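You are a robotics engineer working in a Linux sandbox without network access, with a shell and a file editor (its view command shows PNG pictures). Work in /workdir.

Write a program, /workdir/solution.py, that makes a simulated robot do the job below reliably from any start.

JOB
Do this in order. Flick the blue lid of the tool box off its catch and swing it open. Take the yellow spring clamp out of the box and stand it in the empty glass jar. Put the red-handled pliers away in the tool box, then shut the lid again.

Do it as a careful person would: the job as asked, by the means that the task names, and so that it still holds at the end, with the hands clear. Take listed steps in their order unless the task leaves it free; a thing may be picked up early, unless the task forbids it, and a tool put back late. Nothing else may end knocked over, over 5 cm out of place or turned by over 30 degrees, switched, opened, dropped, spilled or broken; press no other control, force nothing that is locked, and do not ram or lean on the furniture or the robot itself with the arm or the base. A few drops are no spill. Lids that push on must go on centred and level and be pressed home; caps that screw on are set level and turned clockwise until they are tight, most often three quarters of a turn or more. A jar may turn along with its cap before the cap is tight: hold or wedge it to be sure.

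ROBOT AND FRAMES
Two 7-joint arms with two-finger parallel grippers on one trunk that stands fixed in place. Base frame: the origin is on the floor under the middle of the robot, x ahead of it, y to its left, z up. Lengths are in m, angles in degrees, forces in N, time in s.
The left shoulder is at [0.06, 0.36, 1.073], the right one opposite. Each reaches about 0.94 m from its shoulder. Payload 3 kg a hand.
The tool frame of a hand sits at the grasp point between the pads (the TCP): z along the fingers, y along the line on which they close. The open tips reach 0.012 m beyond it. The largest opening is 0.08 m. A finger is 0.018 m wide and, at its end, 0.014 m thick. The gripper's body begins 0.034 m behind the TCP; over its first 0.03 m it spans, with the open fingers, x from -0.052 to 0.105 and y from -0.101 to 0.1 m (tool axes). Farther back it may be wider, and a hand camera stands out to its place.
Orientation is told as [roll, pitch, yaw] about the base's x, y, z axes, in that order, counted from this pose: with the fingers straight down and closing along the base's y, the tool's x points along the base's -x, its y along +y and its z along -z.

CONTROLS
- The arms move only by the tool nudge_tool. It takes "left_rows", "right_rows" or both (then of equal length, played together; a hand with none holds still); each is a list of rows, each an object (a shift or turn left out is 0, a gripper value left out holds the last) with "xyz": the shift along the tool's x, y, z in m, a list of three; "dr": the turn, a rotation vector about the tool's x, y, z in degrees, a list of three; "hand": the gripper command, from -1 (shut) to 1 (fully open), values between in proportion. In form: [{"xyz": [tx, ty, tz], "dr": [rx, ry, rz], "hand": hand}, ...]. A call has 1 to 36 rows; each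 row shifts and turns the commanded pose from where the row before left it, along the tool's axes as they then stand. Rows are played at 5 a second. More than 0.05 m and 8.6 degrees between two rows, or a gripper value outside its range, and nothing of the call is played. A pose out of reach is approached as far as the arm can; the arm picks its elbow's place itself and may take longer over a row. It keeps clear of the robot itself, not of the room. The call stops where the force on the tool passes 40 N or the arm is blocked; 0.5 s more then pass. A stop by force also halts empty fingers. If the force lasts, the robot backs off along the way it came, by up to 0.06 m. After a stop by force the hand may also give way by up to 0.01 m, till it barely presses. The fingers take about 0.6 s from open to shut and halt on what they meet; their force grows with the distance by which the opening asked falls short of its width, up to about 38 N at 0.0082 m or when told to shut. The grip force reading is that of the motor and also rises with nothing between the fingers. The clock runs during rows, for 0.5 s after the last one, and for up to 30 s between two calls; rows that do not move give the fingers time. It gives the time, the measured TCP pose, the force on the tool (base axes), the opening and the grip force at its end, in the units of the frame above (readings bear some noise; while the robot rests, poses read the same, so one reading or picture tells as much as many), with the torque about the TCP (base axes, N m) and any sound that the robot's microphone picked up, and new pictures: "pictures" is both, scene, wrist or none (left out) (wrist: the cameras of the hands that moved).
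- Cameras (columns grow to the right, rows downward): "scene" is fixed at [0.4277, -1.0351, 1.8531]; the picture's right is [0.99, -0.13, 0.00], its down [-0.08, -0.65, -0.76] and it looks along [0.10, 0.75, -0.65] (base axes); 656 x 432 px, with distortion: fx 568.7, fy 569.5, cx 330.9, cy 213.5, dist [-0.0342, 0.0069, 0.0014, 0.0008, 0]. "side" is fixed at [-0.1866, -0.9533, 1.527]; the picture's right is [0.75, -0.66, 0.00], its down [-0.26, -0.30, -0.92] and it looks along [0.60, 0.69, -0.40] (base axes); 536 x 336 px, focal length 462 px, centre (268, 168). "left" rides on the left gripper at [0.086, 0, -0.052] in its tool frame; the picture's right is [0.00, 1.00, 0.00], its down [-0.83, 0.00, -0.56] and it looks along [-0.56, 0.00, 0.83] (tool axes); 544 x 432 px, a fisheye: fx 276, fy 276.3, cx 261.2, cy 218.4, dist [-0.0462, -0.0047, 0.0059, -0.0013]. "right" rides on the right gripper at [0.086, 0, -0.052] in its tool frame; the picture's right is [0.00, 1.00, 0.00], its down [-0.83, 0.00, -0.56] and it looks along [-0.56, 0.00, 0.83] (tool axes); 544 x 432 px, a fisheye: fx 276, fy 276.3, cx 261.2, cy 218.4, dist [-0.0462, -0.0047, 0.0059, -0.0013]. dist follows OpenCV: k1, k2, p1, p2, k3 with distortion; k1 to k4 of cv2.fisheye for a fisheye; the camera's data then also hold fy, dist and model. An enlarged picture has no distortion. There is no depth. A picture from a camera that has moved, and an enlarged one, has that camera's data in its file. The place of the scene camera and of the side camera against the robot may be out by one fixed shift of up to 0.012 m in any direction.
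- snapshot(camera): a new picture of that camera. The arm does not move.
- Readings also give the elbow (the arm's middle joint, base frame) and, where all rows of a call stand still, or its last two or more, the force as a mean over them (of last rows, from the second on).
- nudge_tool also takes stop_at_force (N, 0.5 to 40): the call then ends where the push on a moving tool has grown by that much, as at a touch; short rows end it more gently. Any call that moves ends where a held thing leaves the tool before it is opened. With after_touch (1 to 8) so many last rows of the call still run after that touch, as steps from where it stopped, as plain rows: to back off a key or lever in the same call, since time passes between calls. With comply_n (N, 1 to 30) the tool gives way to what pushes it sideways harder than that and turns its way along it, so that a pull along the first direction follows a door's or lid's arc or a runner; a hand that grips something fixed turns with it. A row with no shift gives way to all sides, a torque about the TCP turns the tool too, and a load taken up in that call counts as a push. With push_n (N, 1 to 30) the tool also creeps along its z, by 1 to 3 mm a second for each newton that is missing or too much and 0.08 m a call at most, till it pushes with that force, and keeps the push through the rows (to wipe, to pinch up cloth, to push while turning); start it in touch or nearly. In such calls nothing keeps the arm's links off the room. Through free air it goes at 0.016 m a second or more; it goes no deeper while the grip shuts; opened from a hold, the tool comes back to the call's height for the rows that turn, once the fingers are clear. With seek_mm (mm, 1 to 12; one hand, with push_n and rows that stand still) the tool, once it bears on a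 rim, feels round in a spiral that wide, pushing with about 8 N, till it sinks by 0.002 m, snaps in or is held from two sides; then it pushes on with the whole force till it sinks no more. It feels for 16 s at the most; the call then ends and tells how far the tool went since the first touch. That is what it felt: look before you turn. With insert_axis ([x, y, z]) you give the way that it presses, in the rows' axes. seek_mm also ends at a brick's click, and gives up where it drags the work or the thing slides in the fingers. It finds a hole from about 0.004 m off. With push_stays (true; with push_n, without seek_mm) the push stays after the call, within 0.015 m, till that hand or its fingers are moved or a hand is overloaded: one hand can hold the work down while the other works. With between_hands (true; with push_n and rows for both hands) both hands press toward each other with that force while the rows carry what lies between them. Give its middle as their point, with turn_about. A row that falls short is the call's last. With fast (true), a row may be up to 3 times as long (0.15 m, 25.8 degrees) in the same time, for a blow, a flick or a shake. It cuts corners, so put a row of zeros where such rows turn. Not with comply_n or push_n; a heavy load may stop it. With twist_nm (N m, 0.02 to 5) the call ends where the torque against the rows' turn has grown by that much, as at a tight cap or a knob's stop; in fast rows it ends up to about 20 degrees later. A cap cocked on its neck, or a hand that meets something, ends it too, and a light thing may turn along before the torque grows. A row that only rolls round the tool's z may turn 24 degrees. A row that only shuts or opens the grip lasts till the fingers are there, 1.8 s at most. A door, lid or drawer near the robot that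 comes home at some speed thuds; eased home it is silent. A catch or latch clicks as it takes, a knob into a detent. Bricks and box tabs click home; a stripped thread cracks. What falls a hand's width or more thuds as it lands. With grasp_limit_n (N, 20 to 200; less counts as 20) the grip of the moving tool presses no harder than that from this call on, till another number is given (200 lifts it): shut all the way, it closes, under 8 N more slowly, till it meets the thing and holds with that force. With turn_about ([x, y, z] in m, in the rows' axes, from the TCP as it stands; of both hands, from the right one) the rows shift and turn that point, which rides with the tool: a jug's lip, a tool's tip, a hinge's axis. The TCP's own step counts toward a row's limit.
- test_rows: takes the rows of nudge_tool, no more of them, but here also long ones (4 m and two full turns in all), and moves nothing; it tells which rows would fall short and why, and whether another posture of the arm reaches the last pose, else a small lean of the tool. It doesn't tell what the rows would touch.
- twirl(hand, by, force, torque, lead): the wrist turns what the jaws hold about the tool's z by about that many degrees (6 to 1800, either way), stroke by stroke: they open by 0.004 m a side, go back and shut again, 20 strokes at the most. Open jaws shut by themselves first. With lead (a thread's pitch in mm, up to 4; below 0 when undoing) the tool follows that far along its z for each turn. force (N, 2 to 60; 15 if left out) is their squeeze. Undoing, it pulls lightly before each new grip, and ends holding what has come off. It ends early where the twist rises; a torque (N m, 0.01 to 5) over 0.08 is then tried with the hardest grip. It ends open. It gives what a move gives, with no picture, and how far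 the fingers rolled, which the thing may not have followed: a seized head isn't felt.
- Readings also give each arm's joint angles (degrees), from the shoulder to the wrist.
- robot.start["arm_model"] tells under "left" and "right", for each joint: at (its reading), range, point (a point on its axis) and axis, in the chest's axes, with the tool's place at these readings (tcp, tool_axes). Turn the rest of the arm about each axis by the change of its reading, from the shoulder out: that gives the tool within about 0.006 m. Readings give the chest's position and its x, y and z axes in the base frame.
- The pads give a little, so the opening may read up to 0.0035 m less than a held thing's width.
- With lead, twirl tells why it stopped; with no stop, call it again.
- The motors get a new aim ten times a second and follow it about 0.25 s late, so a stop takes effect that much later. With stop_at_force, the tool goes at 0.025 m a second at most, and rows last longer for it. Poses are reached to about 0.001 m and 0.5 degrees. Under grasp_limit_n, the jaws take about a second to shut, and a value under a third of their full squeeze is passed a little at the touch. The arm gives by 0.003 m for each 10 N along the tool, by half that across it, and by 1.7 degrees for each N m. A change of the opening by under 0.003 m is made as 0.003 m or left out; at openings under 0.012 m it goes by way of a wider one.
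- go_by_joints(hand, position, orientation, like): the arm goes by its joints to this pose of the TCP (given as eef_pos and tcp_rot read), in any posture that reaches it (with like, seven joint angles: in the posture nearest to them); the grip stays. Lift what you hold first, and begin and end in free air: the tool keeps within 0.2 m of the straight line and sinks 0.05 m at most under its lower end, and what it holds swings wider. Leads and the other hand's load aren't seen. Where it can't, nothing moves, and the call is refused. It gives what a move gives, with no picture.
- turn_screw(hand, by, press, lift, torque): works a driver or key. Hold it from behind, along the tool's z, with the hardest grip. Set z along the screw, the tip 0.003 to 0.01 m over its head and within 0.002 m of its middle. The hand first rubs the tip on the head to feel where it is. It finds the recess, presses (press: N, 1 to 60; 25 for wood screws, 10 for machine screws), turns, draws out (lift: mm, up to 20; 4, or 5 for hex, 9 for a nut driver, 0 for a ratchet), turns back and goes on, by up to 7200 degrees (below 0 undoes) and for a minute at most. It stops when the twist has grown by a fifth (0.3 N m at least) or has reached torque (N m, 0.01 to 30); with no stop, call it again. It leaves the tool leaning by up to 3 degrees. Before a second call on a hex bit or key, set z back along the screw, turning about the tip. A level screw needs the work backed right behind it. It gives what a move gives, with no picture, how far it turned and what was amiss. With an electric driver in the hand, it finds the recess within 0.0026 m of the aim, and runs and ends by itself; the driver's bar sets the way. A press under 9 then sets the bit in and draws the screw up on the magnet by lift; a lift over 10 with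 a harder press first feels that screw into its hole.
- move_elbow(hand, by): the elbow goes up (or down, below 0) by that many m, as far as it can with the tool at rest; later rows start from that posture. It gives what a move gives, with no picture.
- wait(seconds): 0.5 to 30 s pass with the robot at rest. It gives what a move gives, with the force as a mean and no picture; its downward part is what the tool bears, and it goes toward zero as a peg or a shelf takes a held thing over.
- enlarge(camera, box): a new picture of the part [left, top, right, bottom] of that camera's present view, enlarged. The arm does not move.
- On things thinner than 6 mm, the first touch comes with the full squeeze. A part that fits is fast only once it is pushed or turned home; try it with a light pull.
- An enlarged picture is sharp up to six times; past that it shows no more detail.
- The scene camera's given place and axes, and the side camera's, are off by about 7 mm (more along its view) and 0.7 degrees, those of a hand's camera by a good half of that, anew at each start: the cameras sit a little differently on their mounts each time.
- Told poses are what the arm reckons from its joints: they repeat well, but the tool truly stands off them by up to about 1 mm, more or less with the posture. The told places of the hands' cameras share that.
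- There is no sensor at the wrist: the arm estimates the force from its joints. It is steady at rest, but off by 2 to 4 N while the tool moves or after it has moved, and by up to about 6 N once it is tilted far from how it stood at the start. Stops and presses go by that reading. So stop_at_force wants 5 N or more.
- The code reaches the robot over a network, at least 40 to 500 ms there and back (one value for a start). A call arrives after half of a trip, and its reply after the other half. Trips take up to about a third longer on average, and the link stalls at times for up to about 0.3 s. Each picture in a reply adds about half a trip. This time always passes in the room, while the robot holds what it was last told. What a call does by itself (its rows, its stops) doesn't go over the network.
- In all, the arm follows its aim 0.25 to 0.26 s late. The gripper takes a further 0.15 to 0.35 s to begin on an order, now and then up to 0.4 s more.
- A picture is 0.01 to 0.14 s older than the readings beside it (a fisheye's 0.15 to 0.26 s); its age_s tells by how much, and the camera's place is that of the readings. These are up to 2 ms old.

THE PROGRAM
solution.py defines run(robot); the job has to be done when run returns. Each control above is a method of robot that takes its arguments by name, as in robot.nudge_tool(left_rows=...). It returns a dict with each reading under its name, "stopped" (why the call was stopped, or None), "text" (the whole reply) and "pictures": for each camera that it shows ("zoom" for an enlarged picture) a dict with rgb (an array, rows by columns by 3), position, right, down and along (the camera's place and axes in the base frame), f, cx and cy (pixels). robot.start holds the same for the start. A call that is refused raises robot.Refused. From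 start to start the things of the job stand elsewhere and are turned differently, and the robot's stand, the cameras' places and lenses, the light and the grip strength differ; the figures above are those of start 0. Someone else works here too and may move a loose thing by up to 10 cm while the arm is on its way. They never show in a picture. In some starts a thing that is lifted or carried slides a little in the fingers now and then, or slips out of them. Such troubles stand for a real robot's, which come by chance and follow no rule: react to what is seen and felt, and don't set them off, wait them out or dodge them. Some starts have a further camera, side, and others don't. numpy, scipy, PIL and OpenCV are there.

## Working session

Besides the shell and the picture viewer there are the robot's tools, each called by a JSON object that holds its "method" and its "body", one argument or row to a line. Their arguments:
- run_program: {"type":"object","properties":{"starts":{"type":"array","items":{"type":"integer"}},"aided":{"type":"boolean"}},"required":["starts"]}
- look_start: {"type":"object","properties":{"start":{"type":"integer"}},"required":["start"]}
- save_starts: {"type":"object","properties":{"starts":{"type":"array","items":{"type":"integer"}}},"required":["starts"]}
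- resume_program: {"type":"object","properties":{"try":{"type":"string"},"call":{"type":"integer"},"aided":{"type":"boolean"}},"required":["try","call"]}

Start 0 reads:
clock: 0.0
left_eef_pos: [0.5028, 0.1799, 1.3775]
left_tcp_rot: [0.0, 0.0, -0.1]
left_ft_force: [0.0, 0.0, 0.0]
left_wrist_torque: [0.0, 0.0, 0.0]
left_opening: 0.0801
left_finger_force: 0.1
left_joint angles: [16.3, -6.8, 5.2, 80.3, 0.6, 106.4, 21.6]
left_elbow: [0.101, 0.34, 1.3959]
right_eef_pos: [0.4733, -0.2457, 1.3052]
right_tcp_rot: [0.0, 0.0, -0.1]
right_ft_force: [0.0, 0.0, 0.0]
right_wrist_torque: [0.0, 0.0, 0.0]
right_opening: 0.0801
right_finger_force: 0.1
right_joint angles: [6.3, -20.9, 7.1, 105.9, 2.5, 94.9, 13.1]
right_elbow: [0.022, -0.3539, 1.397]
chest position: [-0.0001, -0.0001, 1.073]
chest axes: [[1.0, -0.0004, 0.0], [0.0004, 1.0, 0.0], [0.0, 0.0, 1.0]]
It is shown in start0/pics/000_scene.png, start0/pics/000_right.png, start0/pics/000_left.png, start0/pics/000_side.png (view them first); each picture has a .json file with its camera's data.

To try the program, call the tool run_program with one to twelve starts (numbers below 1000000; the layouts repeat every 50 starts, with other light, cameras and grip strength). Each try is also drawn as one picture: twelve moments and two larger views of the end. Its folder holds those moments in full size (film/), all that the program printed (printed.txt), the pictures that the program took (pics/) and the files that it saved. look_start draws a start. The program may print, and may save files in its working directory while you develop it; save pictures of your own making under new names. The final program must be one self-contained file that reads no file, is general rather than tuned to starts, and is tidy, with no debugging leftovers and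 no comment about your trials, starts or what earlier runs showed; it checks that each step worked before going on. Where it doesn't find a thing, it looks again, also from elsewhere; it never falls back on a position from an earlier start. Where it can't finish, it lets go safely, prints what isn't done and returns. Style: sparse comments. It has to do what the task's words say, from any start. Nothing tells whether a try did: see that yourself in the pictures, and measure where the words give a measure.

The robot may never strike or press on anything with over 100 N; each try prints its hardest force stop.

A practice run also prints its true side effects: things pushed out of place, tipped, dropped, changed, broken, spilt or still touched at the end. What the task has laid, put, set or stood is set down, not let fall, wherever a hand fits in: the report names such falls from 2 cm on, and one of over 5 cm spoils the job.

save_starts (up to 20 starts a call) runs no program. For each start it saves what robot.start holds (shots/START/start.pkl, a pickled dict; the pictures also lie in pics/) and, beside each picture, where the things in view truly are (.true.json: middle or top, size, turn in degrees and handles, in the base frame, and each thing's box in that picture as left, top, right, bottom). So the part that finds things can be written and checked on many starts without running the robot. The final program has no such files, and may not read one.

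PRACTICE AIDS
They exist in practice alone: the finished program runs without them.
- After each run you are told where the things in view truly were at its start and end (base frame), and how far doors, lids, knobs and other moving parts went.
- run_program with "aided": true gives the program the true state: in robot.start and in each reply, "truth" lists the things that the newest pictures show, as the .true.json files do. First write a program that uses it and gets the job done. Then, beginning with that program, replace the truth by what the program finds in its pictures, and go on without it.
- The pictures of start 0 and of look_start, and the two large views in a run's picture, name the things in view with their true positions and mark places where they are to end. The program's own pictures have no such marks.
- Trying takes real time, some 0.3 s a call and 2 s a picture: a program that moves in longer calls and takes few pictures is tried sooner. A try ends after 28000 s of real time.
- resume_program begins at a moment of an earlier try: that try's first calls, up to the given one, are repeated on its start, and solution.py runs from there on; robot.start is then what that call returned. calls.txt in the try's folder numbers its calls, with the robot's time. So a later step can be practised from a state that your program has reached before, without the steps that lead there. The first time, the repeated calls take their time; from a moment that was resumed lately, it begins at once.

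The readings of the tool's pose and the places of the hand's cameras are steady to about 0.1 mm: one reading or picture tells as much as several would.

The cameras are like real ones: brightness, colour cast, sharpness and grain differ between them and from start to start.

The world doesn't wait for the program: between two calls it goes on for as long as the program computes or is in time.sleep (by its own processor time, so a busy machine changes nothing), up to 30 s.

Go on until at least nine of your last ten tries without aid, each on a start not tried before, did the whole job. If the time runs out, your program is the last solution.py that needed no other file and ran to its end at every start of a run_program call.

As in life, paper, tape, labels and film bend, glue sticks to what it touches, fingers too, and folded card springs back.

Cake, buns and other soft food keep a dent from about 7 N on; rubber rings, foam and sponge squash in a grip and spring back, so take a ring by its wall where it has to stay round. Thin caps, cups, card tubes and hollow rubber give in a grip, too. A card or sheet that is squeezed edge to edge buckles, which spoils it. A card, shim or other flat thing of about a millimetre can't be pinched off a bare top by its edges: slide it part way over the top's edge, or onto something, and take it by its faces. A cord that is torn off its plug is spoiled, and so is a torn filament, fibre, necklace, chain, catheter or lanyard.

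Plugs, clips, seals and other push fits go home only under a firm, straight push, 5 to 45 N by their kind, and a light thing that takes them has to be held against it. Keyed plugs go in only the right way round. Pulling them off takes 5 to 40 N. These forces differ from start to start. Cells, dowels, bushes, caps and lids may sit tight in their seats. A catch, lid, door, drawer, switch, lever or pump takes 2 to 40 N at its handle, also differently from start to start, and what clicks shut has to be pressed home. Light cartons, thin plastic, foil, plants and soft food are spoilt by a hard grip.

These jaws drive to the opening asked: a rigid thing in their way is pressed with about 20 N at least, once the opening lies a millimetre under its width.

```bash
cd /workdir; ls -laR . | head -50; cat start0/pics/*.json; nproc; free -g; python3 -V; pip list 2>/dev/null
```

```text
.:
total 16
drwxr-xr-x  4 agent agent 4096 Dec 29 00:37 .
drwxr-xr-x 22 root  root  4096 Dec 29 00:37 ..
drwxr-xr-x  2 agent agent 4096 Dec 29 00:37 pics
drwxr-xr-x  3 agent agent 4096 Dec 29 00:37 start0

./pics:
total 8
drwxr-xr-x 2 agent agent 4096 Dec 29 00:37 .
drwxr-xr-x 4 agent agent 4096 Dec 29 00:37 ..

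./start0:
total 12
drwxr-xr-x 3 agent agent 4096 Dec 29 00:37 .
drwxr-xr-x 4 agent agent 4096 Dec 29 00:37 ..
drwxr-xr-x 2 agent agent 4096 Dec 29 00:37 pics

./start0/pics:
total 1200
drwxr-xr-x 2 agent agent   4096 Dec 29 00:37 .
drwxr-xr-x 3 agent agent   4096 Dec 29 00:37 ..
-rw-r--r-- 1 agent agent    273 Jan  1  1970 000_left.json
-rw-r--r-- 1 agent agent 312945 Jan  1  1970 000_left.png
-rw-r--r-- 1 agent agent    273 Jan  1  1970 000_right.json
-rw-r--r-- 1 agent agent 258337 Jan  1  1970 000_right.png
-rw-r--r-- 1 agent agent    276 Jan  1  1970 000_scene.json
-rw-r--r-- 1 agent agent 354060 Jan  1  1970 000_scene.png
-rw-r--r-- 1 agent agent    198 Jan  1  1970 000_side.json
-rw-r--r-- 1 agent agent 268206 Jan  1  1970 000_side.png
{"position": [0.4171, 0.1795, 1.4289], "right": [0.0003, 1.0, 0.0006], "down": [0.8269, -0.0004, 0.5623], "along": [0.5623, 0.0003, -0.8269], "f": 276.0, "cx": 261.2, "cy": 218.4, "fy": 276.3, "dist": [-0.0462, -0.0047, 0.0059, -0.0013], "model": "fisheye", "age_s": 0.199}{"position": [0.3866, -0.2455, 1.357], "right": [0.0003, 1.0, 0.0007], "down": [0.8272, -0.0006, 0.5621], "along": [0.5621, 0.0004, -0.8272], "f": 276.0, "cx": 261.2, "cy": 218.4, "fy": 276.3, "dist": [-0.0462, -0.0047, 0.0059, -0.0013], "model": "fisheye", "age_s": 0.217}{"position": [0.4277, -1.0351, 1.8531], "right": [0.9916, -0.129, 0.0], "down": [-0.0843, -0.6479, -0.7571], "along": [0.0977, 0.7507, -0.6533], "f": 568.7, "cx": 330.9, "cy": 213.5, "fy": 569.5, "dist": [-0.0342, 0.0069, 0.0014, 0.0008, 0], "model": "radial", "age_s": 0.086}{"position": [-0.1866, -0.9533, 1.527], "right": [0.7528, -0.6583, 0.0], "down": [-0.2607, -0.2981, -0.9182], "along": [0.6044, 0.6913, -0.396], "f": 461.6, "cx": 268.0, "cy": 168.0, "age_s": 0.078}2
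               total        used        free      shared  buff/cache   available
Mem:               3           0           3           0           0           3
Swap:              0           0           0
Python 3.13.15
```

View /workdir/start0/pics/000_scene.png

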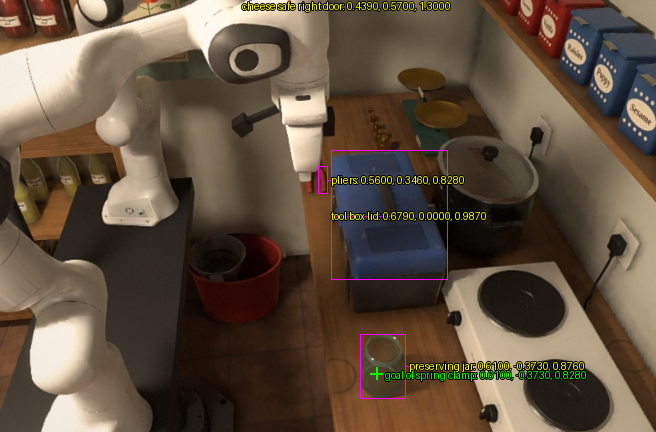

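View /workdir/start0/pics/000_right.png

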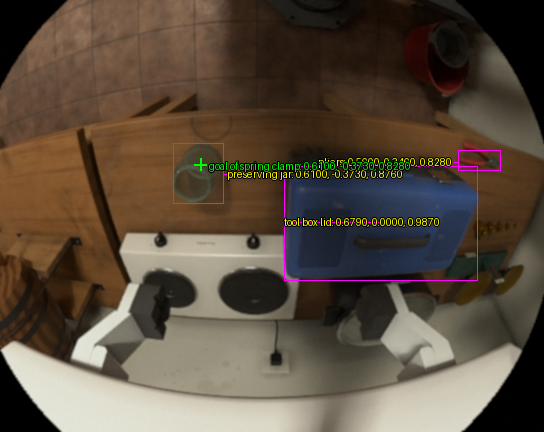

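View /workdir/start0/pics/000_left.png

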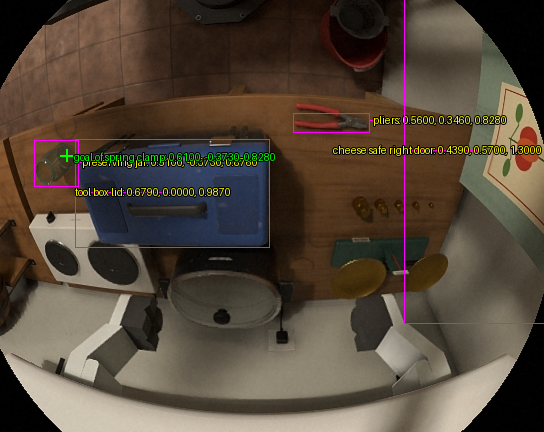

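View /workdir/start0/pics/000_side.png

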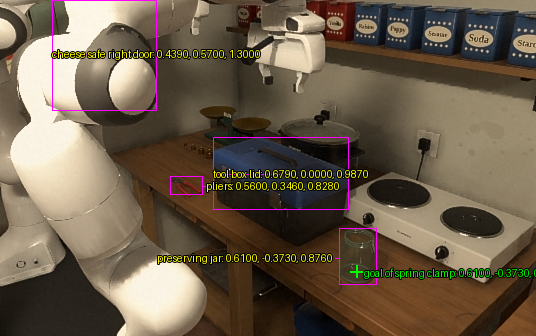

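{"method": "save_starts", "body": {
  "starts": [0,1,2,3,4,5,6,7,8,9,10,11,12,13,14,15,16,17,18,19]
}}

```text
shots/0: start.pkl, pics/000_scene.true.json, pics/000_right.true.json, pics/000_left.true.json, pics/000_side.true.json
shots/1: start.pkl, pics/000_scene.true.json, pics/000_right.true.json, pics/000_left.true.json, pics/000_side.true.json
shots/2: start.pkl, pics/000_scene.true.json, pics/000_right.true.json, pics/000_left.true.json, pics/000_side.true.json
shots/3: start.pkl, pics/000_scene.true.json, pics/000_right.true.json, pics/000_left.true.json, pics/000_side.true.json
shots/4: start.pkl, pics/000_scene.true.json, pics/000_right.true.json, pics/000_left.true.json, pics/000_side.true.json
shots/5: start.pkl, pics/000_scene.true.json, pics/000_right.true.json, pics/000_left.true.json, pics/000_side.true.json
shots/6: start.pkl, pics/000_scene.true.json, pics/000_right.true.json, pics/000_left.true.json, pics/000_side.true.json
shots/7: start.pkl, pics/000_scene.true.json, pics/000_right.true.json, pics/000_left.true.json, pics/000_side.true.json
shots/8: start.pkl, pics/000_scene.true.json, pics/000_right.true.json, pics/000_left.true.json, pics/000_side.true.json
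shots/9: start.pkl, pics/000_scene.true.json, pics/000_right.true.json, pics/000_left.true.json, pics/000_side.true.json
shots/10: start.pkl, pics/000_scene.true.json, pics/000_right.true.json, pics/000_left.true.json, pics/000_side.true.json
shots/11: start.pkl, pics/000_scene.true.json, pics/000_right.true.json, pics/000_left.true.json, pics/000_side.true.json
shots/12: start.pkl, pics/000_scene.true.json, pics/000_right.true.json, pics/000_left.true.json, pics/000_side.true.json
shots/13: start.pkl, pics/000_scene.true.json, pics/000_right.true.json, pics/000_left.true.json, pics/000_side.true.json
shots/14: start.pkl, pics/000_scene.true.json, pics/000_right.true.json, pics/000_left.true.json, pics/000_side.true.json
shots/15: start.pkl, pics/000_scene.true.json, pics/000_right.true.json, pics/000_left.true.json, pics/000_side.true.json
shots/16: start.pkl, pics/000_scene.true.json, pics/000_right.true.json, pics/000_left.true.json, pics/000_side.true.json
shots/17: start.pkl, pics/000_scene.true.json, pics/000_right.true.json, pics/000_left.true.json, pics/000_side.true.json
shots/18: start.pkl, pics/000_scene.true.json, pics/000_right.true.json, pics/000_left.true.json, pics/000_side.true.json
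shots/19: start.pkl, pics/000_scene.true.json, pics/000_right.true.json, pics/000_left.true.json, pics/000_side.true.json
```

{"method": "save_starts", "body": {
  "starts": [20,21,22,23,24,25,26,27,28,29,30,31,32,33,34,35,36,37,38,39]
}}

```text
shots/20: start.pkl, pics/000_scene.true.json, pics/000_right.true.json, pics/000_left.true.json, pics/000_side.true.json
shots/21: start.pkl, pics/000_scene.true.json, pics/000_right.true.json, pics/000_left.true.json, pics/000_side.true.json
shots/22: start.pkl, pics/000_scene.true.json, pics/000_right.true.json, pics/000_left.true.json, pics/000_side.true.json
shots/23: start.pkl, pics/000_scene.true.json, pics/000_right.true.json, pics/000_left.true.json, pics/000_side.true.json
shots/24: start.pkl, pics/000_scene.true.json, pics/000_right.true.json, pics/000_left.true.json, pics/000_side.true.json
shots/25: start.pkl, pics/000_scene.true.json, pics/000_right.true.json, pics/000_left.true.json, pics/000_side.true.json
shots/26: start.pkl, pics/000_scene.true.json, pics/000_right.true.json, pics/000_left.true.json, pics/000_side.true.json
shots/27: start.pkl, pics/000_scene.true.json, pics/000_right.true.json, pics/000_left.true.json, pics/000_side.true.json
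shots/28: start.pkl, pics/000_scene.true.json, pics/000_right.true.json, pics/000_left.true.json, pics/000_side.true.json
shots/29: start.pkl, pics/000_scene.true.json, pics/000_right.true.json, pics/000_left.true.json, pics/000_side.true.json
shots/30: start.pkl, pics/000_scene.true.json, pics/000_right.true.json, pics/000_left.true.json, pics/000_side.true.json
shots/31: start.pkl, pics/000_scene.true.json, pics/000_right.true.json, pics/000_left.true.json, pics/000_side.true.json
shots/32: start.pkl, pics/000_scene.true.json, pics/000_right.true.json, pics/000_left.true.json, pics/000_side.true.json
shots/33: start.pkl, pics/000_scene.true.json, pics/000_right.true.json, pics/000_left.true.json, pics/000_side.true.json
shots/34: start.pkl, pics/000_scene.true.json, pics/000_right.true.json, pics/000_left.true.json, pics/000_side.true.json
shots/35: start.pkl, pics/000_scene.true.json, pics/000_right.true.json, pics/000_left.true.json, pics/000_side.true.json
shots/36: start.pkl, pics/000_scene.true.json, pics/000_right.true.json, pics/000_left.true.json, pics/000_side.true.json
shots/37: start.pkl, pics/000_scene.true.json, pics/000_right.true.json, pics/000_left.true.json, pics/000_side.true.json
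shots/38: start.pkl, pics/000_scene.true.json, pics/000_right.true.json, pics/000_left.true.json, pics/000_side.true.json
shots/39: start.pkl, pics/000_scene.true.json, pics/000_right.true.json, pics/000_left.true.json, pics/000_side.true.json
```

{"method": "save_starts", "body": {
  "starts": [40,41,42,43,44,45,46,47,48,49]
}}

```text
shots/40: start.pkl, pics/000_scene.true.json, pics/000_right.true.json, pics/000_left.true.json, pics/000_side.true.json
shots/41: start.pkl, pics/000_scene.true.json, pics/000_right.true.json, pics/000_left.true.json, pics/000_side.true.json
shots/42: start.pkl, pics/000_scene.true.json, pics/000_right.true.json, pics/000_left.true.json, pics/000_side.true.json
shots/43: start.pkl, pics/000_scene.true.json, pics/000_right.true.json, pics/000_left.true.json, pics/000_side.true.json
shots/44: start.pkl, pics/000_scene.true.json, pics/000_right.true.json, pics/000_left.true.json, pics/000_side.true.json
shots/45: start.pkl, pics/000_scene.true.json, pics/000_right.true.json, pics/000_left.true.json, pics/000_side.true.json
shots/46: start.pkl, pics/000_scene.true.json, pics/000_right.true.json, pics/000_left.true.json, pics/000_side.true.json
shots/47: start.pkl, pics/000_scene.true.json, pics/000_right.true.json, pics/000_left.true.json, pics/000_side.true.json
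shots/48: start.pkl, pics/000_scene.true.json, pics/000_right.true.json, pics/000_left.true.json, pics/000_side.true.json
shots/49: start.pkl, pics/000_scene.true.json, pics/000_right.true.json, pics/000_left.true.json, pics/000_side.true.json
```

```bash
cd /workdir; mkdir -p dev; cat > dev/summ.py <<'E'
import json,glob,pickle,os
for s in range(50):
    if not os.path.exists(f'shots/{s}'): continue
    T={}
    for f in glob.glob(f'shots/{s}/pics/*.true.json'):
        for t in json.load(open(f))['things']: T[t['name']]=t
    d=pickle.load(open(f'shots/{s}/start.pkl','rb'))
    print(s,list(d['pictures']),d['left_eef_pos'],d['right_eef_pos'],d['chest position'],d['left_tcp_rot'])
    for n,t in T.items():
        print('    ',n,{k:v for k,v in t.items() if k not in('name','box','moves','now','tilt')})
E
python3 dev/summ.py | head -150
```

```text
0 ['scene', 'right', 'left', 'side'] [0.5028, 0.1799, 1.3775] [0.4733, -0.2457, 1.3052] [-0.0001, -0.0001, 1.073] [0.0, 0.0, -0.1]
     tool box lid {'centre': [0.679, 0.0, 0.987], 'handles': [[0.573, 0.0, 0.95]], 'axis': [0.0, 1.0, 0.0], 'pivot': [0.786, 0.0, 0.944], 'shut_open': [0.0, 105.0]}
     preserving jar {'centre': [0.61, -0.373, 0.876], 'size': [0.086, 0.084, 0.112], 'yaw': -143.0, 'foot_top_z': [0.82, 0.932]}
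     pliers {'centre': [0.56, 0.346, 0.828], 'size': [0.173, 0.04, 0.016], 'yaw': 86.0, 'foot_top_z': [0.818, 0.837], 'handles': [[0.55, 0.306, 0.827]]}
     cheese safe right door {'centre': [0.439, 0.57, 1.3], 'handles': [[0.33, 0.533, 1.25]], 'axis': [0.0, 0.0, 1.0], 'pivot': [0.587, 0.562, 1.05], 'shut_open': [0.0, 95.0]}
1 ['scene', 'right', 'left', 'side'] [0.587, 0.2964, 1.3147] [0.5495, -0.1612, 1.3233] [0.0, 0.0, 1.0731] [0.0, 0.0, 0.0]
     tool box lid {'centre': [0.679, 0.05, 0.987], 'handles': [[0.573, 0.05, 0.95]], 'axis': [0.0, 1.0, 0.0], 'pivot': [0.786, 0.05, 0.944], 'shut_open': [0.0, 105.0]}
     preserving jar {'centre': [0.55, -0.363, 0.876], 'size': [0.086, 0.084, 0.112], 'yaw': 92.0, 'foot_top_z': [0.82, 0.932]}
     pliers {'centre': [0.589, 0.416, 0.828], 'size': [0.173, 0.04, 0.016], 'yaw': -60.0, 'foot_top_z': [0.818, 0.837], 'handles': [[0.575, 0.455, 0.827]]}
     cheese safe right door {'centre': [0.439, 0.62, 1.3], 'handles': [[0.33, 0.583, 1.25]], 'axis': [0.0, 0.0, 1.0], 'pivot': [0.587, 0.612, 1.05], 'shut_open': [0.0, 95.0]}
2 ['scene', 'right', 'left', 'side'] [0.4975, 0.2313, 1.3404] [0.4404, -0.2041, 1.3312] [-0.0001, -0.0, 1.0731] [0.0, 0.0, 0.0]
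     tool box lid {'centre': [0.679, 0.0, 0.987], 'handles': [[0.573, 0.0, 0.95]], 'axis': [0.0, 1.0, 0.0], 'pivot': [0.786, 0.0, 0.944], 'shut_open': [0.0, 105.0]}
     preserving jar {'centre': [0.652, -0.477, 0.876], 'size': [0.086, 0.084, 0.112], 'yaw': 179.0, 'foot_top_z': [0.82, 0.932]}
     pliers {'centre': [0.611, 0.284, 0.828], 'size': [0.173, 0.04, 0.016], 'yaw': 169.0, 'foot_top_z': [0.818, 0.837], 'handles': [[0.649, 0.268, 0.827]]}
     cheese safe right door {'centre': [0.439, 0.57, 1.3], 'handles': [[0.33, 0.533, 1.25]], 'axis': [0.0, 0.0, 1.0], 'pivot': [0.587, 0.562, 1.05], 'shut_open': [0.0, 95.0]}
3 ['scene', 'right', 'left', 'side'] [0.4253, 0.2322, 1.3931] [0.5064, -0.1888, 1.3513] [0.0, 0.0, 1.0729] [0.0, 0.0, -0.1]
     tool box lid {'centre': [0.729, 0.0, 0.987], 'handles': [[0.623, 0.0, 0.95]], 'axis': [0.0, 1.0, 0.0], 'pivot': [0.836, 0.0, 0.944], 'shut_open': [0.0, 105.0]}
     preserving jar {'centre': [0.68, -0.39, 0.876], 'size': [0.086, 0.084, 0.112], 'yaw': -93.0, 'foot_top_z': [0.82, 0.932]}
     pliers {'centre': [0.677, 0.483, 0.828], 'size': [0.173, 0.04, 0.016], 'yaw': -141.0, 'foot_top_z': [0.818, 0.837], 'handles': [[0.714, 0.503, 0.827]]}
     cheese safe right door {'centre': [0.489, 0.57, 1.3], 'handles': [[0.38, 0.533, 1.25]], 'axis': [0.0, 0.0, 1.0], 'pivot': [0.637, 0.562, 1.05], 'shut_open': [0.0, 95.0]}
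     cheese safe left door {'centre': [0.191, 0.57, 1.3], 'handles': [[0.3, 0.533, 1.25]], 'axis': [0.0, 0.0, -1.0], 'pivot': [0.043, 0.562, 1.05], 'shut_open': [0.0, 95.0]}
4 ['scene', 'right', 'left', 'side'] [0.5283, 0.2857, 1.3197] [0.4638, -0.1427, 1.3405] [-0.0002, 0.0001, 1.073] [0.0, 0.0, 0.2]
     tool box lid {'centre': [0.679, 0.05, 0.987], 'handles': [[0.573, 0.05, 0.95]], 'axis': [0.0, 1.0, 0.0], 'pivot': [0.786, 0.05, 0.944], 'shut_open': [0.0, 105.0]}
     preserving jar {'centre': [0.61, -0.459, 0.876], 'size': [0.086, 0.084, 0.112], 'yaw': 110.0, 'foot_top_z': [0.82, 0.932]}
     pliers {'centre': [0.588, 0.486, 0.828], 'size': [0.173, 0.04, 0.016], 'yaw': -171.0, 'foot_top_z': [0.818, 0.837], 'handles': [[0.629, 0.485, 0.827]]}
     cheese safe right door {'centre': [0.439, 0.62, 1.3], 'handles': [[0.33, 0.583, 1.25]], 'axis': [0.0, 0.0, 1.0], 'pivot': [0.587, 0.612, 1.05], 'shut_open': [0.0, 95.0]}
5 ['scene', 'right', 'left', 'side'] [0.4562, 0.1645, 1.2908] [0.4996, -0.2595, 1.3911] [0.0, 0.0002, 1.073] [0.1, 0.1, -0.1]
     tool box lid {'centre': [0.629, 0.0, 0.987], 'handles': [[0.523, 0.0, 0.95]], 'axis': [0.0, 1.0, 0.0], 'pivot': [0.736, 0.0, 0.944], 'shut_open': [0.0, 105.0]}
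     preserving jar {'centre': [0.504, -0.366, 0.876], 'size': [0.086, 0.084, 0.112], 'yaw': 27.0, 'foot_top_z': [0.82, 0.932]}
     pliers {'centre': [0.541, 0.461, 0.828], 'size': [0.173, 0.04, 0.016], 'yaw': 50.0, 'foot_top_z': [0.818, 0.837], 'handles': [[0.51, 0.435, 0.827]]}
     cheese safe right door {'centre': [0.389, 0.57, 1.3], 'handles': [[0.28, 0.533, 1.25]], 'axis': [0.0, 0.0, 1.0], 'pivot': [0.537, 0.562, 1.05], 'shut_open': [0.0, 95.0]}
6 ['scene', 'right', 'left', 'side'] [0.4503, 0.1812, 1.365] [0.4752, -0.2259, 1.3901] [-0.0001, -0.0, 1.0729] [0.0, 0.0, 0.0]
     tool box lid {'centre': [0.629, 0.0, 0.987], 'handles': [[0.523, 0.0, 0.95]], 'axis': [0.0, 1.0, 0.0], 'pivot': [0.736, 0.0, 0.944], 'shut_open': [0.0, 105.0]}
     preserving jar {'centre': [0.589, -0.378, 0.876], 'size': [0.086, 0.084, 0.112], 'yaw': -124.0, 'foot_top_z': [0.82, 0.932]}
     pliers {'centre': [0.612, 0.407, 0.828], 'size': [0.173, 0.04, 0.016], 'yaw': -72.0, 'foot_top_z': [0.818, 0.837], 'handles': [[0.607, 0.448, 0.827]]}
     cheese safe right door {'centre': [0.389, 0.57, 1.3], 'handles': [[0.28, 0.533, 1.25]], 'axis': [0.0, 0.0, 1.0], 'pivot': [0.537, 0.562, 1.05], 'shut_open': [0.0, 95.0]}
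7 ['scene', 'right', 'left', 'side'] [0.4652, 0.1377, 1.3612] [0.4443, -0.1932, 1.3852] [0.0, 0.0002, 1.073] [0.0, 0.0, 0.0]
     tool box lid {'centre': [0.679, 0.0, 0.987], 'handles': [[0.573, 0.0, 0.95]], 'axis': [0.0, 1.0, 0.0], 'pivot': [0.786, 0.0, 0.944], 'shut_open': [0.0, 105.0]}
     preserving jar {'centre': [0.587, -0.512, 0.876], 'size': [0.086, 0.084, 0.112], 'yaw': -56.0, 'foot_top_z': [0.82, 0.932]}
     pliers {'centre': [0.653, 0.313, 0.828], 'size': [0.173, 0.04, 0.016], 'yaw': 49.0, 'foot_top_z': [0.818, 0.837], 'handles': [[0.621, 0.287, 0.827]]}
     cheese safe right door {'centre': [0.439, 0.57, 1.3], 'handles': [[0.33, 0.533, 1.25]], 'axis': [0.0, 0.0, 1.0], 'pivot': [0.587, 0.562, 1.05], 'shut_open': [0.0, 95.0]}
8 ['scene', 'right', 'left', 'side'] [0.5253, 0.2862, 1.3105] [0.4618, -0.1486, 1.3702] [-0.0001, 0.0001, 1.0729] [0.0, 0.0, 0.0]
     tool box lid {'centre': [0.629, 0.0, 0.987], 'handles': [[0.523, 0.0, 0.95]], 'axis': [0.0, 1.0, 0.0], 'pivot': [0.736, 0.0, 0.944], 'shut_open': [0.0, 105.0]}
     preserving jar {'centre': [0.538, -0.312, 0.876], 'size': [0.086, 0.084, 0.112], 'yaw': 31.0, 'foot_top_z': [0.82, 0.932]}
     pliers {'centre': [0.523, 0.486, 0.828], 'size': [0.173, 0.04, 0.016], 'yaw': 121.0, 'foot_top_z': [0.818, 0.837], 'handles': [[0.537, 0.448, 0.827]]}
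     cheese safe right door {'centre': [0.389, 0.57, 1.3], 'handles': [[0.28, 0.533, 1.25]], 'axis': [0.0, 0.0, 1.0], 'pivot': [0.537, 0.562, 1.05], 'shut_open': [0.0, 95.0]}
9 ['scene', 'right', 'left', 'side'] [0.5288, 0.2618, 1.3403] [0.4533, -0.1723, 1.2981] [-0.0, 0.0, 1.0728] [0.0, 0.0, 0.0]
     tool box lid {'centre': [0.679, 0.0, 0.987], 'handles': [[0.573, 0.0, 0.95]], 'axis': [0.0, 1.0, 0.0], 'pivot': [0.786, 0.0, 0.944], 'shut_open': [0.0, 105.0]}
     preserving jar {'centre': [0.553, -0.3, 0.876], 'size': [0.086, 0.084, 0.112], 'yaw': -25.0, 'foot_top_z': [0.82, 0.932]}
     pliers {'centre': [0.601, 0.373, 0.828], 'size': [0.173, 0.04, 0.016], 'yaw': 102.0, 'foot_top_z': [0.818, 0.837], 'handles': [[0.602, 0.332, 0.827]]}
     cheese safe right door {'centre': [0.439, 0.57, 1.3], 'handles': [[0.33, 0.533, 1.25]], 'axis': [0.0, 0.0, 1.0], 'pivot': [0.587, 0.562, 1.05], 'shut_open': [0.0, 95.0]}
10 ['scene', 'right', 'left', 'side'] [0.496, 0.2069, 1.3598] [0.4912, -0.2291, 1.3172] [0.0001, -0.0001, 1.073] [0.0, -0.1, -0.1]
     tool box lid {'centre': [0.629, 0.0, 0.987], 'handles': [[0.523, 0.0, 0.95]], 'axis': [0.0, 1.0, 0.0], 'pivot': [0.736, 0.0, 0.944], 'shut_open': [0.0, 105.0]}
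     preserving jar {'centre': [0.512, -0.416, 0.876], 'size': [0.086, 0.084, 0.112], 'yaw': -97.0, 'foot_top_z': [0.82, 0.932]}
     pliers {'centre': [0.605, 0.286, 0.828], 'size': [0.173, 0.04, 0.016], 'yaw': 20.0, 'foot_top_z': [0.818, 0.837], 'handles': [[0.565, 0.28, 0.827]]}
     cheese safe right door {'centre': [0.389, 0.57, 1.3], 'handles': [[0.28, 0.533, 1.25]], 'axis': [0.0, 0.0, 1.0], 'pivot': [0.537, 0.562, 1.05], 'shut_open': [0.0, 95.0]}
11 ['scene', 'right', 'left', 'side'] [0.447, 0.1893, 1.3476] [0.5899, -0.2197, 1.2902] [-0.0001, -0.0, 1.0729] [-0.1, 0.1, 0.0]
     tool box lid {'centre': [0.679, 0.0, 0.987], 'handles': [[0.573, 0.0, 0.95]], 'axis': [0.0, 1.0, 0.0], 'pivot': [0.786, 0.0, 0.944], 'shut_open': [0.0, 105.0]}
     preserving jar {'centre': [0.56, -0.515, 0.876], 'size': [0.086, 0.084, 0.112], 'yaw': -161.0, 'foot_top_z': [0.82, 0.932]}
     pliers {'centre': [0.553, 0.396, 0.828], 'size': [0.173, 0.04, 0.016], 'yaw': -94.0, 'foot_top_z': [0.818, 0.837], 'handles': [[0.564, 0.436, 0.827]]}
     cheese safe right door {'centre': [0.439, 0.57, 1.3], 'handles': [[0.33, 0.533, 1.25]], 'axis': [0.0, 0.0, 1.0], 'pivot': [0.587, 0.562, 1.05], 'shut_open': [0.0, 95.0]}
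12 ['scene', 'right', 'left', 'side'] [0.489, 0.2371, 1.352] [0.4537, -0.1719, 1.3479] [0.0, 0.0001, 1.0732] [0.0, 0.0, 0.0]
     tool box lid {'centre': [0.679, 0.0, 0.987], 'handles': [[0.573, 0.0, 0.95]], 'axis': [0.0, 1.0, 0.0], 'pivot': [0.786, 0.0, 0.944], 'shut_open': [0.0, 105.0]}
     preserving jar {'centre': [0.609, -0.402, 0.876], 'size': [0.086, 0.084, 0.112], 'yaw': -17.0, 'foot_top_z': [0.82, 0.932]}
     pliers {'centre': [0.65, 0.268, 0.828], 'size': [0.173, 0.04, 0.016], 'yaw': -173.0, 'foot_top_z': [0.818, 0.837], 'handles': [[0.691, 0.266, 0.827]]}
     cheese safe right door {'centre': [0.439, 0.57, 1.3], 'handles': [[0.33, 0.533, 1.25]], 'axis': [0.0, 0.0, 1.0], 'pivot': [0.587, 0.562, 1.05], 'shut_open': [0.0, 95.0]}
13 ['scene', 'right', 'left', 'side'] [0.5052, 0.237, 1.3718] [0.5023, -0.176, 1.3647] [-0.0, -0.0, 1.0731] [0.0, 0.0, 0.0]
     tool box lid {'centre': [0.679, 0.0, 0.987], 'handles': [[0.573, 0.0, 0.95]], 'axis': [0.0, 1.0, 0.0], 'pivot': [0.786, 0.0, 0.944], 'shut_open': [0.0, 105.0]}
     preserving jar {'centre': [0.65, -0.498, 0.876], 'size': [0.086, 0.084, 0.112], 'yaw': 87.0, 'foot_top_z': [0.82, 0.932]}
     pliers {'centre': [0.572, 0.462, 0.828], 'size': [0.173, 0.04, 0.016], 'yaw': -86.0, 'foot_top_z': [0.818, 0.837], 'handles': [[0.576, 0.503, 0.827]]}
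     cheese safe right door {'centre': [0.439, 0.57, 1.3], 'handles': [[0.33, 0.533, 1.25]], 'axis': [0.0, 0.0, 1.0], 'pivot': [0.587, 0.562, 1.05], 'shut_open': [0.0, 95.0]}
14 ['scene', 'right', 'left', 'side'] [0.4603, 0.1535, 1.3751] [0.5032, -0.2713, 1.3588] [0.0001, 0.0001, 1.0731] [0.0, 0.0, 0.0]
     tool box lid {'centre': [0.629, 0.0, 0.987], 'handles': [[0.523, 0.0, 0.95]], 'axis': [0.0, 1.0, 0.0], 'pivot': [0.736, 0.0, 0.944], 'shut_open': [0.0, 105.0]}
     preserving jar {'centre': [0.569, -0.436, 0.876], 'size': [0.086, 0.084, 0.112], 'yaw': 176.0, 'foot_top_z': [0.82, 0.932]}
     pliers {'centre': [0.617, 0.355, 0.828], 'size': [0.173, 0.04, 0.016], 'yaw': -27.0, 'foot_top_z': [0.818, 0.837], 'handles': [[0.585, 0.38, 0.827]]}
     cheese safe right door {'centre': [0.389, 0.57, 1.3], 'handles': [[0.28, 0.533, 1.25]], 'axis': [0.0, 0.0, 1.0], 'pivot': [0.537, 0.562, 1.05], 'shut_open': [0.0, 95.0]}
15 ['scene', 'right', 'left', 'side'] [0.5825, 0.2874, 1.3222] [0.5081, -0.2513, 1.3869] [-0.0, 0.0, 1.0731] [0.0, 0.0, -0.1]
     tool box lid {'centre': [0.679, 0.0, 0.987], 'handles': [[0.573, 0.0, 0.95]], 'axis': [0.0, 1.0, 0.0], 'pivot': [0.786, 0.0, 0.944], 'shut_open': [0.0, 105.0]}
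     preserving jar {'centre': [0.639, -0.367, 0.876], 'size': [0.086, 0.084, 0.112], 'yaw': 96.0, 'foot_top_z': [0.82, 0.932]}
     pliers {'centre': [0.55, 0.444, 0.828], 'size': [0.173, 0.04, 0.016], 'yaw': -111.0, 'foot_top_z': [0.818, 0.837], 'handles': [[0.571, 0.479, 0.827]]}
     cheese safe right door {'centre': [0.439, 0.57, 1.3], 'handles': [[0.33, 0.533, 1.25]], 'axis': [0.0, 0.0, 1.0], 'pivot': [0.587, 0.562, 1.05], 'shut_open': [0.0, 95.0]}
16 ['scene', 'right', 'left', 'side'] [0.5811, 0.2779, 1.329] [0.5564, -0.285, 1.3338] [0.0001, 0.0, 1.0731] [0.0, 0.0, 0.0]
     tool box lid {'centre': [0.679, 0.0, 0.987], 'handles': [[0.573, 0.0, 0.95]], 'axis': [0.0, 1.0, 0.0], 'pivot': [0.786, 0.0, 0.944], 'shut_open': [0.0, 105.0]}
     preserving jar {'centre': [0.624, -0.536, 0.876], 'size': [0.086, 0.084, 0.112], 'yaw': -126.0, 'foot_top_z': [0.82, 0.932]}
     pliers {'centre': [0.576, 0.408, 0.828], 'size': [0.173, 0.04, 0.016], 'yaw': 89.0, 'foot_top_z': [0.818, 0.837], 'handles': [[0.568, 0.367, 0.827]]}
     cheese safe right door {'centre': [0.439, 0.57, 1.3], 'handles': [[0.33, 0.533, 1.25]], 'axis': [0.0, 0.0, 1.0], 'pivot': [0.587, 0.562, 1.05], 'shut_open': [0.0, 95.0]}
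17 ['scene', 'right', 'left', 'side'] [0.5616, 0.3231, 1.3498] [0.4492, -0.1823, 1.3832] [-0.0, 0.0, 1.073] [0.0, 0.0, 0.0]
     tool box lid {'centre': [0.679, 0.0, 0.987], 'handles': [[0.573, 0.0, 0.95]], 'axis': [0.0, 1.0, 0.0], 'pivot': [0.786, 0.0, 0.944], 'shut_open': [0.0, 105.0]}
     preserving jar {'centre': [0.557, -0.28, 0.876], 'size': [0.086, 0.084, 0.112], 'yaw': -76.0, 'foot_top_z': [0.82, 0.932]}
     pliers {'centre': [0.649, 0.424, 0.828], 'size': [0.173, 0.04, 0.016], 'yaw': 42.0, 'foot_top_z': [0.818, 0.837], 'handles': [[0.614, 0.403, 0.827]]}
     cheese safe right door {'centre': [0.439, 0.57, 1.3], 'handles': [[0.33, 0.533, 1.25]], 'axis': [0.0, 0.0, 1.0], 'pivot': [0.587, 0.562, 1.05], 'shut_open': [0.0, 95.0]}
18 ['scene', 'right', 'left', 'side'] [0.5471, 0.2638, 1.3129] [0.4686, -0.1242, 1.3046] [-0.0, -0.0, 1.073] [0.0, 0.0, 0.0]
     tool box lid {'centre': [0.629, 0.0, 0.987], 'handles': [[0.523, 0.0, 0.95]], 'axis': [0.0, 1.0, 0.0], 'pivot': [0.736, 0.0, 0.944], 'shut_open': [0.0, 105.0]}
     preserving jar {'centre': [0.614, -0.291, 0.876], 'size': [0.086, 0.084, 0.112], 'yaw': 82.0, 'foot_top_z': [0.82, 0.932]}
     pliers {'centre': [0.584, 0.522, 0.828], 'size': [0.173, 0.04, 0.016], 'yaw': -146.0, 'foot_top_z': [0.818, 0.837], 'handles': [[0.622, 0.538, 0.827]]}
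     cheese safe right door {'centre': [0.389, 0.57, 1.3], 'handles': [[0.28, 0.533, 1.25]], 'axis': [0.0, 0.0, 1.0], 'pivot': [0.537, 0.562, 1.05], 'shut_open': [0.0, 95.0]}
19 ['scene', 'right', 'left', 'side'] [0.4605, 0.1517, 1.35] [0.4582, -0.1592, 1.2922] [0.0001, 0.0002, 1.0729] [0.0, 0.0, -0.1]
     tool box lid {'centre': [0.729, 0.0, 0.987], 'handles': [[0.623, 0.0, 0.95]], 'axis': [0.0, 1.0, 0.0], 'pivot': [0.836, 0.0, 0.944], 'shut_open': [0.0, 105.0]}
     preserving jar {'centre': [0.627, -0.386, 0.876], 'size': [0.086, 0.084, 0.112], 'yaw': 107.0, 'foot_top_z': [0.82, 0.932]}
     pliers {'centre': [0.702, 0.262, 0.828], 'size': [0.173, 0.04, 0.016], 'yaw': 1.0, 'foot_top_z': [0.818, 0.837], 'handles': [[0.662, 0.27, 0.827]]}
     cheese safe right door {'centre': [0.489, 0.57, 1.3], 'handles': [[0.38, 0.533, 1.25]], 'axis': [0.0, 0.0, 1.0], 'pivot': [0.637, 0.562, 1.05], 'shut_open': [0.0, 95.0]}
20 ['scene', 'right', 'left', 'side'] [0.5016, 0.1783, 1.2933] [0.5099, -0.1694, 1.3195] [0.0002, -0.0, 1.0732] [0.0, 0.0, 0.0]
     tool box lid {'centre': [0.679, 0.0, 0.987], 'handles': [[0.573, 0.0, 0.95]], 'axis': [0.0, 1.0, 0.0], 'pivot': [0.786, 0.0, 0.944], 'shut_open': [0.0, 105.0]}
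     preserving jar {'centre': [0.615, -0.432, 0.876], 'size': [0.086, 0.084, 0.112], 'yaw': -164.0, 'foot_top_z': [0.82, 0.932]}
     pliers {'centre': [0.65, 0.416, 0.828], 'size': [0.173, 0.04, 0.016], 'yaw': 66.0, 'foot_top_z': [0.818, 0.837], 'handles': [[0.627, 0.382, 0.827]]}
     cheese safe right door {'centre': [0.439, 0.57, 1.3], 'handles': [[0.33, 0.533, 1.25]], 'axis': [0.0, 0.0, 1.0], 'pivot': [0.587, 0.562, 1.05], 'shut_open': [0.0, 95.0]}
21 ['scene', 'right', 'left', 'side'] [0.5053, 0.1853, 1.3758] [0.4253, -0.2349, 1.3707] [-0.0003, 0.0, 1.073] [0.0, 0.1, -0.1]
     tool box lid {'centre': [0.679, 0.0, 0.987], 'handles': [[0.573, 0.0, 0.95]], 'axis': [0.0, 1.0, 0.0], 'pivot': [0.786, 0.0, 0.944], 'shut_open': [0.0, 105.0]}
     preserving jar {'centre': [0.605, -0.367, 0.876], 'size': [0.086, 0.084, 0.112], 'yaw': -67.0, 'foot_top_z': [0.82, 0.932]}
     pliers {'centre': [0.61, 0.373, 0.828], 'size': [0.173, 0.04, 0.016], 'yaw': 84.0, 'foot_top_z': [0.818, 0.837], 'handles': [[0.598, 0.334, 0.827]]}
     cheese safe right door {'centre': [0.439, 0.57, 1.3], 'handles': [[0.33, 0.533, 1.25]], 'axis': [0.0, 0.0, 1.0], 'pivot': [0.587, 0.562, 1.05], 'shut_open': [0.0, 95.0]}
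22 ['scene', 'right', 'left', 'side'] [0.5159, 0.2653, 1.3074] [0.4693, -0.124, 1.3829] [-0.0001, -0.0001, 1.073] [0.0, 0.0, -0.1]
     tool box lid {'centre': [0.729, 0.05, 0.987], 'handles': [[0.623, 0.05, 0.95]], 'axis': [0.0, 1.0, 0.0], 'pivot': [0.836, 0.05, 0.944], 'shut_open': [0.0, 105.0]}
     preserving jar {'centre': [0.61, -0.425, 0.876], 'size': [0.086, 0.084, 0.112], 'yaw': -122.0, 'foot_top_z': [0.82, 0.932]}
     pliers {'centre': [0.642, 0.454, 0.828], 'size': [0.173, 0.04, 0.016], 'yaw': -81.0, 'foot_top_z': [0.818, 0.837], 'handles': [[0.643, 0.495, 0.827]]}
     cheese safe right door {'centre': [0.489, 0.62, 1.3], 'handles': [[0.38, 0.583, 1.25]], 'axis': [0.0, 0.0, 1.0], 'pivot': [0.637, 0.612, 1.05], 'shut_open': [0.0, 95.0]}
23 ['scene', 'right', 'left', 'side'] [0.4445, 0.1946, 1.395] [0.397, -0.1055, 1.3959] [0.0001, -0.0, 1.073] [0.0, 0.0, 0.0]
     tool box lid {'centre': [0.679, 0.05, 0.987], 'handles': [[0.573, 0.05, 0.95]], 'axis': [0.0, 1.0, 0.0], 'pivot': [0.786, 0.05, 0.944], 'shut_open': [0.0, 105.0]}
     preserving jar {'centre': [0.62, -0.423, 0.876], 'size': [0.086, 0.084, 0.112], 'yaw': -91.0, 'foot_top_z': [0.82, 0.932]}
     pliers {'centre': [0.57, 0.5, 0.828], 'size': [0.173, 0.04, 0.016], 'yaw': -105.0, 'foot_top_z': [0.818, 0.837], 'handles': [[0.588, 0.537, 0.827]]}
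     cheese safe right door {'centre': [0.439, 0.62, 1.3], 'handles': [[0.33, 0.583, 1.25]], 'axis': [0.0, 0.0, 1.0], 'pivot': [0.587, 0.612, 1.05], 'shut_open': [0.0, 95.0]}
24 ['scene', 'right', 'left', 'side'] [0.4593, 0.1572, 1.304] [0.4304, -0.2236, 1.3519] [-0.0001, -0.0, 1.0729] [0.0, 0.0, 0.0]
     tool box lid {'centre': [0.579, 0.0, 0.987], 'handles': [[0.473, 0.0, 0.95]], 'axis': [0.0, 1.0, 0.0], 'pivot': [0.686, 0.0, 0.944], 'shut_open': [0.0, 105.0]}
     preserving jar {'centre': [0.468, -0.394, 0.876], 'size': [0.086, 0.084, 0.112], 'yaw': 132.0, 'foot_top_z': [0.82, 0.932]}
     pliers {'centre': [0.54, 0.487, 0.828], 'size': [0.173, 0.04, 0.016], 'yaw': 66.0, 'foot_top_z': [0.818, 0.837], 'handles': [[0.517, 0.453, 0.827]]}
     cheese safe right door {'centre': [0.339, 0.57, 1.3], 'handles': [[0.23, 0.533, 1.25]], 'axis': [0.0, 0.0, 1.0], 'pivot': [0.487, 0.562, 1.05], 'shut_open': [0.0, 95.0]}
25 ['scene', 'right', 'left', 'side'] [0.4386, 0.2078, 1.371] [0.6083, -0.259, 1.2989] [0.0001, -0.0001, 1.073] [0.0, -0.1, 0.0]
     tool box lid {'centre': [0.679, 0.0, 0.987], 'handles': [[0.573, 0.0, 0.95]], 'axis': [0.0, 1.0, 0.0], 'pivot': [0.786, 0.0, 0.944], 'shut_open': [0.0, 105.0]}
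     preserving jar {'centre': [0.55, -0.485, 0.876], 'size': [0.086, 0.084, 0.112], 'yaw': 1.0, 'foot_top_z': [0.82, 0.932]}
     pliers {'centre': [0.614, 0.522, 0.828], 'size': [0.173, 0.04, 0.016], 'yaw': 96.0, 'foot_top_z': [0.818, 0.837], 'handles': [[0.61, 0.481, 0.827]]}
     cheese safe right door {'centre': [0.439, 0.57, 1.3], 'handles': [[0.33, 0.533, 1.25]], 'axis': [0.0, 0.0, 1.0], 'pivot': [0.587, 0.562, 1.05], 'shut_open': [0.0, 95.0]}
26 ['scene', 'right', 'left', 'side'] [0.5377, 0.2617, 1.3494] [0.4631, -0.1442, 1.344] [0.0001, -0.0001, 1.0731] [0.1, -0.1, -0.2]
     tool box lid {'centre': [0.629, 0.05, 0.987], 'handles': [[0.523, 0.05, 0.95]], 'axis': [0.0, 1.0, 0.0], 'pivot': [0.736, 0.05, 0.944], 'shut_open': [0.0, 105.0]}
     preserving jar {'centre': [0.531, -0.332, 0.876], 'size': [0.086, 0.084, 0.112], 'yaw': -17.0, 'foot_top_z': [0.82, 0.932]}
     pliers {'centre': [0.581, 0.59, 0.828], 'size': [0.173, 0.04, 0.016], 'yaw': 146.0, 'foot_top_z': [0.818, 0.837], 'handles': [[0.61, 0.561, 0.827]]}
     cheese safe right door {'centre': [0.389, 0.62, 1.3], 'handles': [[0.28, 0.583, 1.25]], 'axis': [0.0, 0.0, 1.0], 'pivot': [0.537, 0.612, 1.05], 'shut_open': [0.0, 95.0]}
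27 ['scene', 'right', 'left', 'side'] [0.4346, 0.2169, 1.3624] [0.4941, -0.1917, 1.3533] [0.0002, 0.0001, 1.0731] [0.0, 0.1, -0.1]
     tool box lid {'centre': [0.679, 0.0, 0.987], 'handles': [[0.573, 0.0, 0.95]], 'axis': [0.0, 1.0, 0.0], 'pivot': [0.786, 0.0, 0.944], 'shut_open': [0.0, 105.0]}
     preserving jar {'centre': [0.592, -0.41, 0.876], 'size': [0.086, 0.084, 0.112], 'yaw': -92.0, 'foot_top_z': [0.82, 0.932]}
     pliers {'centre': [0.55, 0.325, 0.828], 'size': [0.173, 0.04, 0.016], 'yaw': 93.0, 'foot_top_z': [0.818, 0.837], 'handles': [[0.544, 0.284, 0.827]]}
     cheese safe right door {'centre': [0.439, 0.57, 1.3], 'handles': [[0.33, 0.533, 1.25]], 'axis': [0.0, 0.0, 1.0], 'pivot': [0.587, 0.562, 1.05], 'shut_open': [0.0, 95.0]}
28 ['scene', 'right', 'left', 'side'] [0.4597, 0.1552, 1.3244] [0.4633, -0.1433, 1.3384] [0.0001, -0.0001, 1.073] [0.0, 0.0, 0.0]
     tool box lid {'centre': [0.729, 0.0, 0.987], 'handles': [[0.623, 0.0, 0.95]], 'axis': [0.0, 1.0, 0.0], 'pivot': [0.836, 0.0, 0.944], 'shut_open': [0.0, 105.0]}
     preserving jar {'centre': [0.642, -0.432, 0.876], 'size': [0.086, 0.084, 0.112], 'yaw': -63.0, 'foot_top_z': [0.82, 0.932]}
     pliers {'centre': [0.643, 0.529, 0.828], 'size': [0.173, 0.04, 0.016], 'yaw': -61.0, 'foot_top_z': [0.818, 0.837], 'handles': [[0.63, 0.569, 0.827]]}
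     cheese safe right door {'centre': [0.489, 0.57, 1.3], 'handles': [[0.38, 0.533, 1.25]], 'axis': [0.0, 0.0, 1.0], 'pivot': [0.637, 0.562, 1.05], 'shut_open': [0.0, 95.0]}
29 ['scene', 'right', 'left', 'side'] [0.5973, 0.3315, 1.2903] [0.461, -0.1512, 1.386] [0.0002, 0.0002, 1.0729] [0.0, 0.0, 0.0]
     tool box lid {'centre': [0.679, 0.0, 0.987], 'handles': [[0.573, 0.0, 0.95]], 'axis': [0.0, 1.0, 0.0], 'pivot': [0.786, 0.0, 0.944], 'shut_open': [0.0, 105.0]}
     preserving jar {'centre': [0.637, -0.363, 0.876], 'size': [0.086, 0.084, 0.112], 'yaw': 62.0, 'foot_top_z': [0.82, 0.932]}
     pliers {'centre': [0.63, 0.407, 0.828], 'size': [0.173, 0.04, 0.016], 'yaw': -149.0, 'foot_top_z': [0.818, 0.837], 'handles': [[0.669, 0.421, 0.827]]}Traceback (most recent call last):
  File "/workdir/dev/summ.py", line 10, in <module>
    print('    ',n,{k:v for k,v in t.items() if k not in('name','box','moves','now','tilt')})
    ~~~~~^^^^^^^^^^^^^^^^^^^^^^^^^^^^^^^^^^^^^^^^^^^^^^^^^^^^^^^^^^^^^^^^^^^^^^^^^^^^^^^^^^^^
BrokenPipeError: [Errno 32] Broken pipe
```

```bash
cd /workdir; cat > dev/summ.py <<'E'
import json,glob,pickle,os
for s in range(50):
    T={}
    for f in glob.glob(f'shots/{s}/pics/*.true.json'):
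        for t in json.load(open(f))['things']: T[t['name']]=t
    l=T['tool box lid'];j=T['preserving jar'];p=T['pliers']
    c=l['centre']
    if s>=30: print(s,c[:2],l['axis'][:2],'jar %.3f %.3f'%(j['centre'][0]-c[0],j['centre'][1]-c[1]),'pl %.3f %.3f %d'%(p['centre'][0]-c[0],p['centre'][1]-c[1],p['yaw']),[n for n in T if n not in('tool box lid','preserving jar','pliers','cheese safe right door')])
E
python3 dev/summ.py
cat > dev/mont.py <<'E'
import sys,cv2,numpy as np
def mont(files,out,cols=3,scale=1.0):
    ims=[cv2.imread(f) if isinstance(f,str) else f for f in files]
    ims=[cv2.resize(i,None,fx=scale,fy=scale,interpolation=cv2.INTER_CUBIC if scale>1 else cv2.INTER_AREA) for i in ims]
    h=max(i.shape[0] for i in ims);w=max(i.shape[1] for i in ims)
    rows=(len(ims)+cols-1)//cols
    M=np.zeros((rows*h,cols*w,3),np.uint8)
    for k,i in enumerate(ims):
        M[k//cols*h:k//cols*h+i.shape[0],k%cols*w:k%cols*w+i.shape[1]]=i
    cv2.imwrite(out,M)
if __name__=='__main__':
    mont(sys.argv[4:],sys.argv[1],int(sys.argv[2]),float(sys.argv[3]))
E
python3 dev/mont.py pics/m.png 3 1 shots/{1,2,3,24,26,28}/pics/000_scene.png;python3 dev/mont.py pics/m2.png 3 1 shots/{1,2,3,24,26,28}/pics/000_left.png
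```

```text
30 [0.629, 0.0] [0.0, 1.0] jar -0.115 -0.329 pl -0.021 0.328 -78 []
31 [0.679, 0.0] [0.0, 1.0] jar -0.068 -0.482 pl -0.052 0.484 175 []
32 [0.679, 0.05] [0.0, 1.0] jar -0.081 -0.330 pl -0.079 0.391 -3 []
33 [0.729, 0.0] [0.0, 1.0] jar -0.078 -0.513 pl -0.111 0.473 -18 ['cheese safe left door']
34 [0.679, 0.0] [0.0, 1.0] jar -0.045 -0.434 pl -0.087 0.407 128 []
35 [0.679, 0.05] [0.0, 1.0] jar -0.122 -0.278 pl -0.023 0.330 52 []
36 [0.679, 0.0] [0.0, 1.0] jar -0.112 -0.380 pl -0.043 0.327 -171 []
37 [0.729, 0.0] [0.0, 1.0] jar -0.129 -0.535 pl -0.022 0.350 -59 []
38 [0.729, 0.0] [0.0, 1.0] jar -0.120 -0.377 pl -0.151 0.332 88 []
39 [0.629, 0.0] [0.0, 1.0] jar -0.043 -0.492 pl -0.080 0.349 2 []
40 [0.679, 0.0] [0.0, 1.0] jar -0.020 -0.283 pl -0.077 0.497 -7 []
41 [0.729, 0.0] [0.0, 1.0] jar -0.061 -0.339 pl -0.026 0.368 -24 []
42 [0.679, 0.0] [0.0, 1.0] jar -0.032 -0.442 pl -0.014 0.454 41 []
43 [0.515, -0.445] [0.71, 0.71] jar -0.390 -0.362 pl 0.355 0.399 -176 ['poppy tin', 'sesame tin', 'poppy tin lid']
44 [0.629, 0.05] [0.0, 1.0] jar -0.072 -0.288 pl -0.123 0.312 -70 []
45 [0.679, 0.0] [0.0, 1.0] jar -0.048 -0.491 pl -0.065 0.253 -171 []
46 [0.679, 0.0] [0.0, 1.0] jar -0.048 -0.475 pl -0.066 0.353 41 []
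47 [0.679, 0.0] [0.0, 1.0] jar -0.043 -0.385 pl -0.050 0.408 58 []
48 [0.679, 0.0] [0.0, 1.0] jar -0.122 -0.341 pl -0.048 0.464 -161 []
49 [0.679, 0.0] [0.0, 1.0] jar -0.090 -0.289 pl -0.028 0.345 91 []
```

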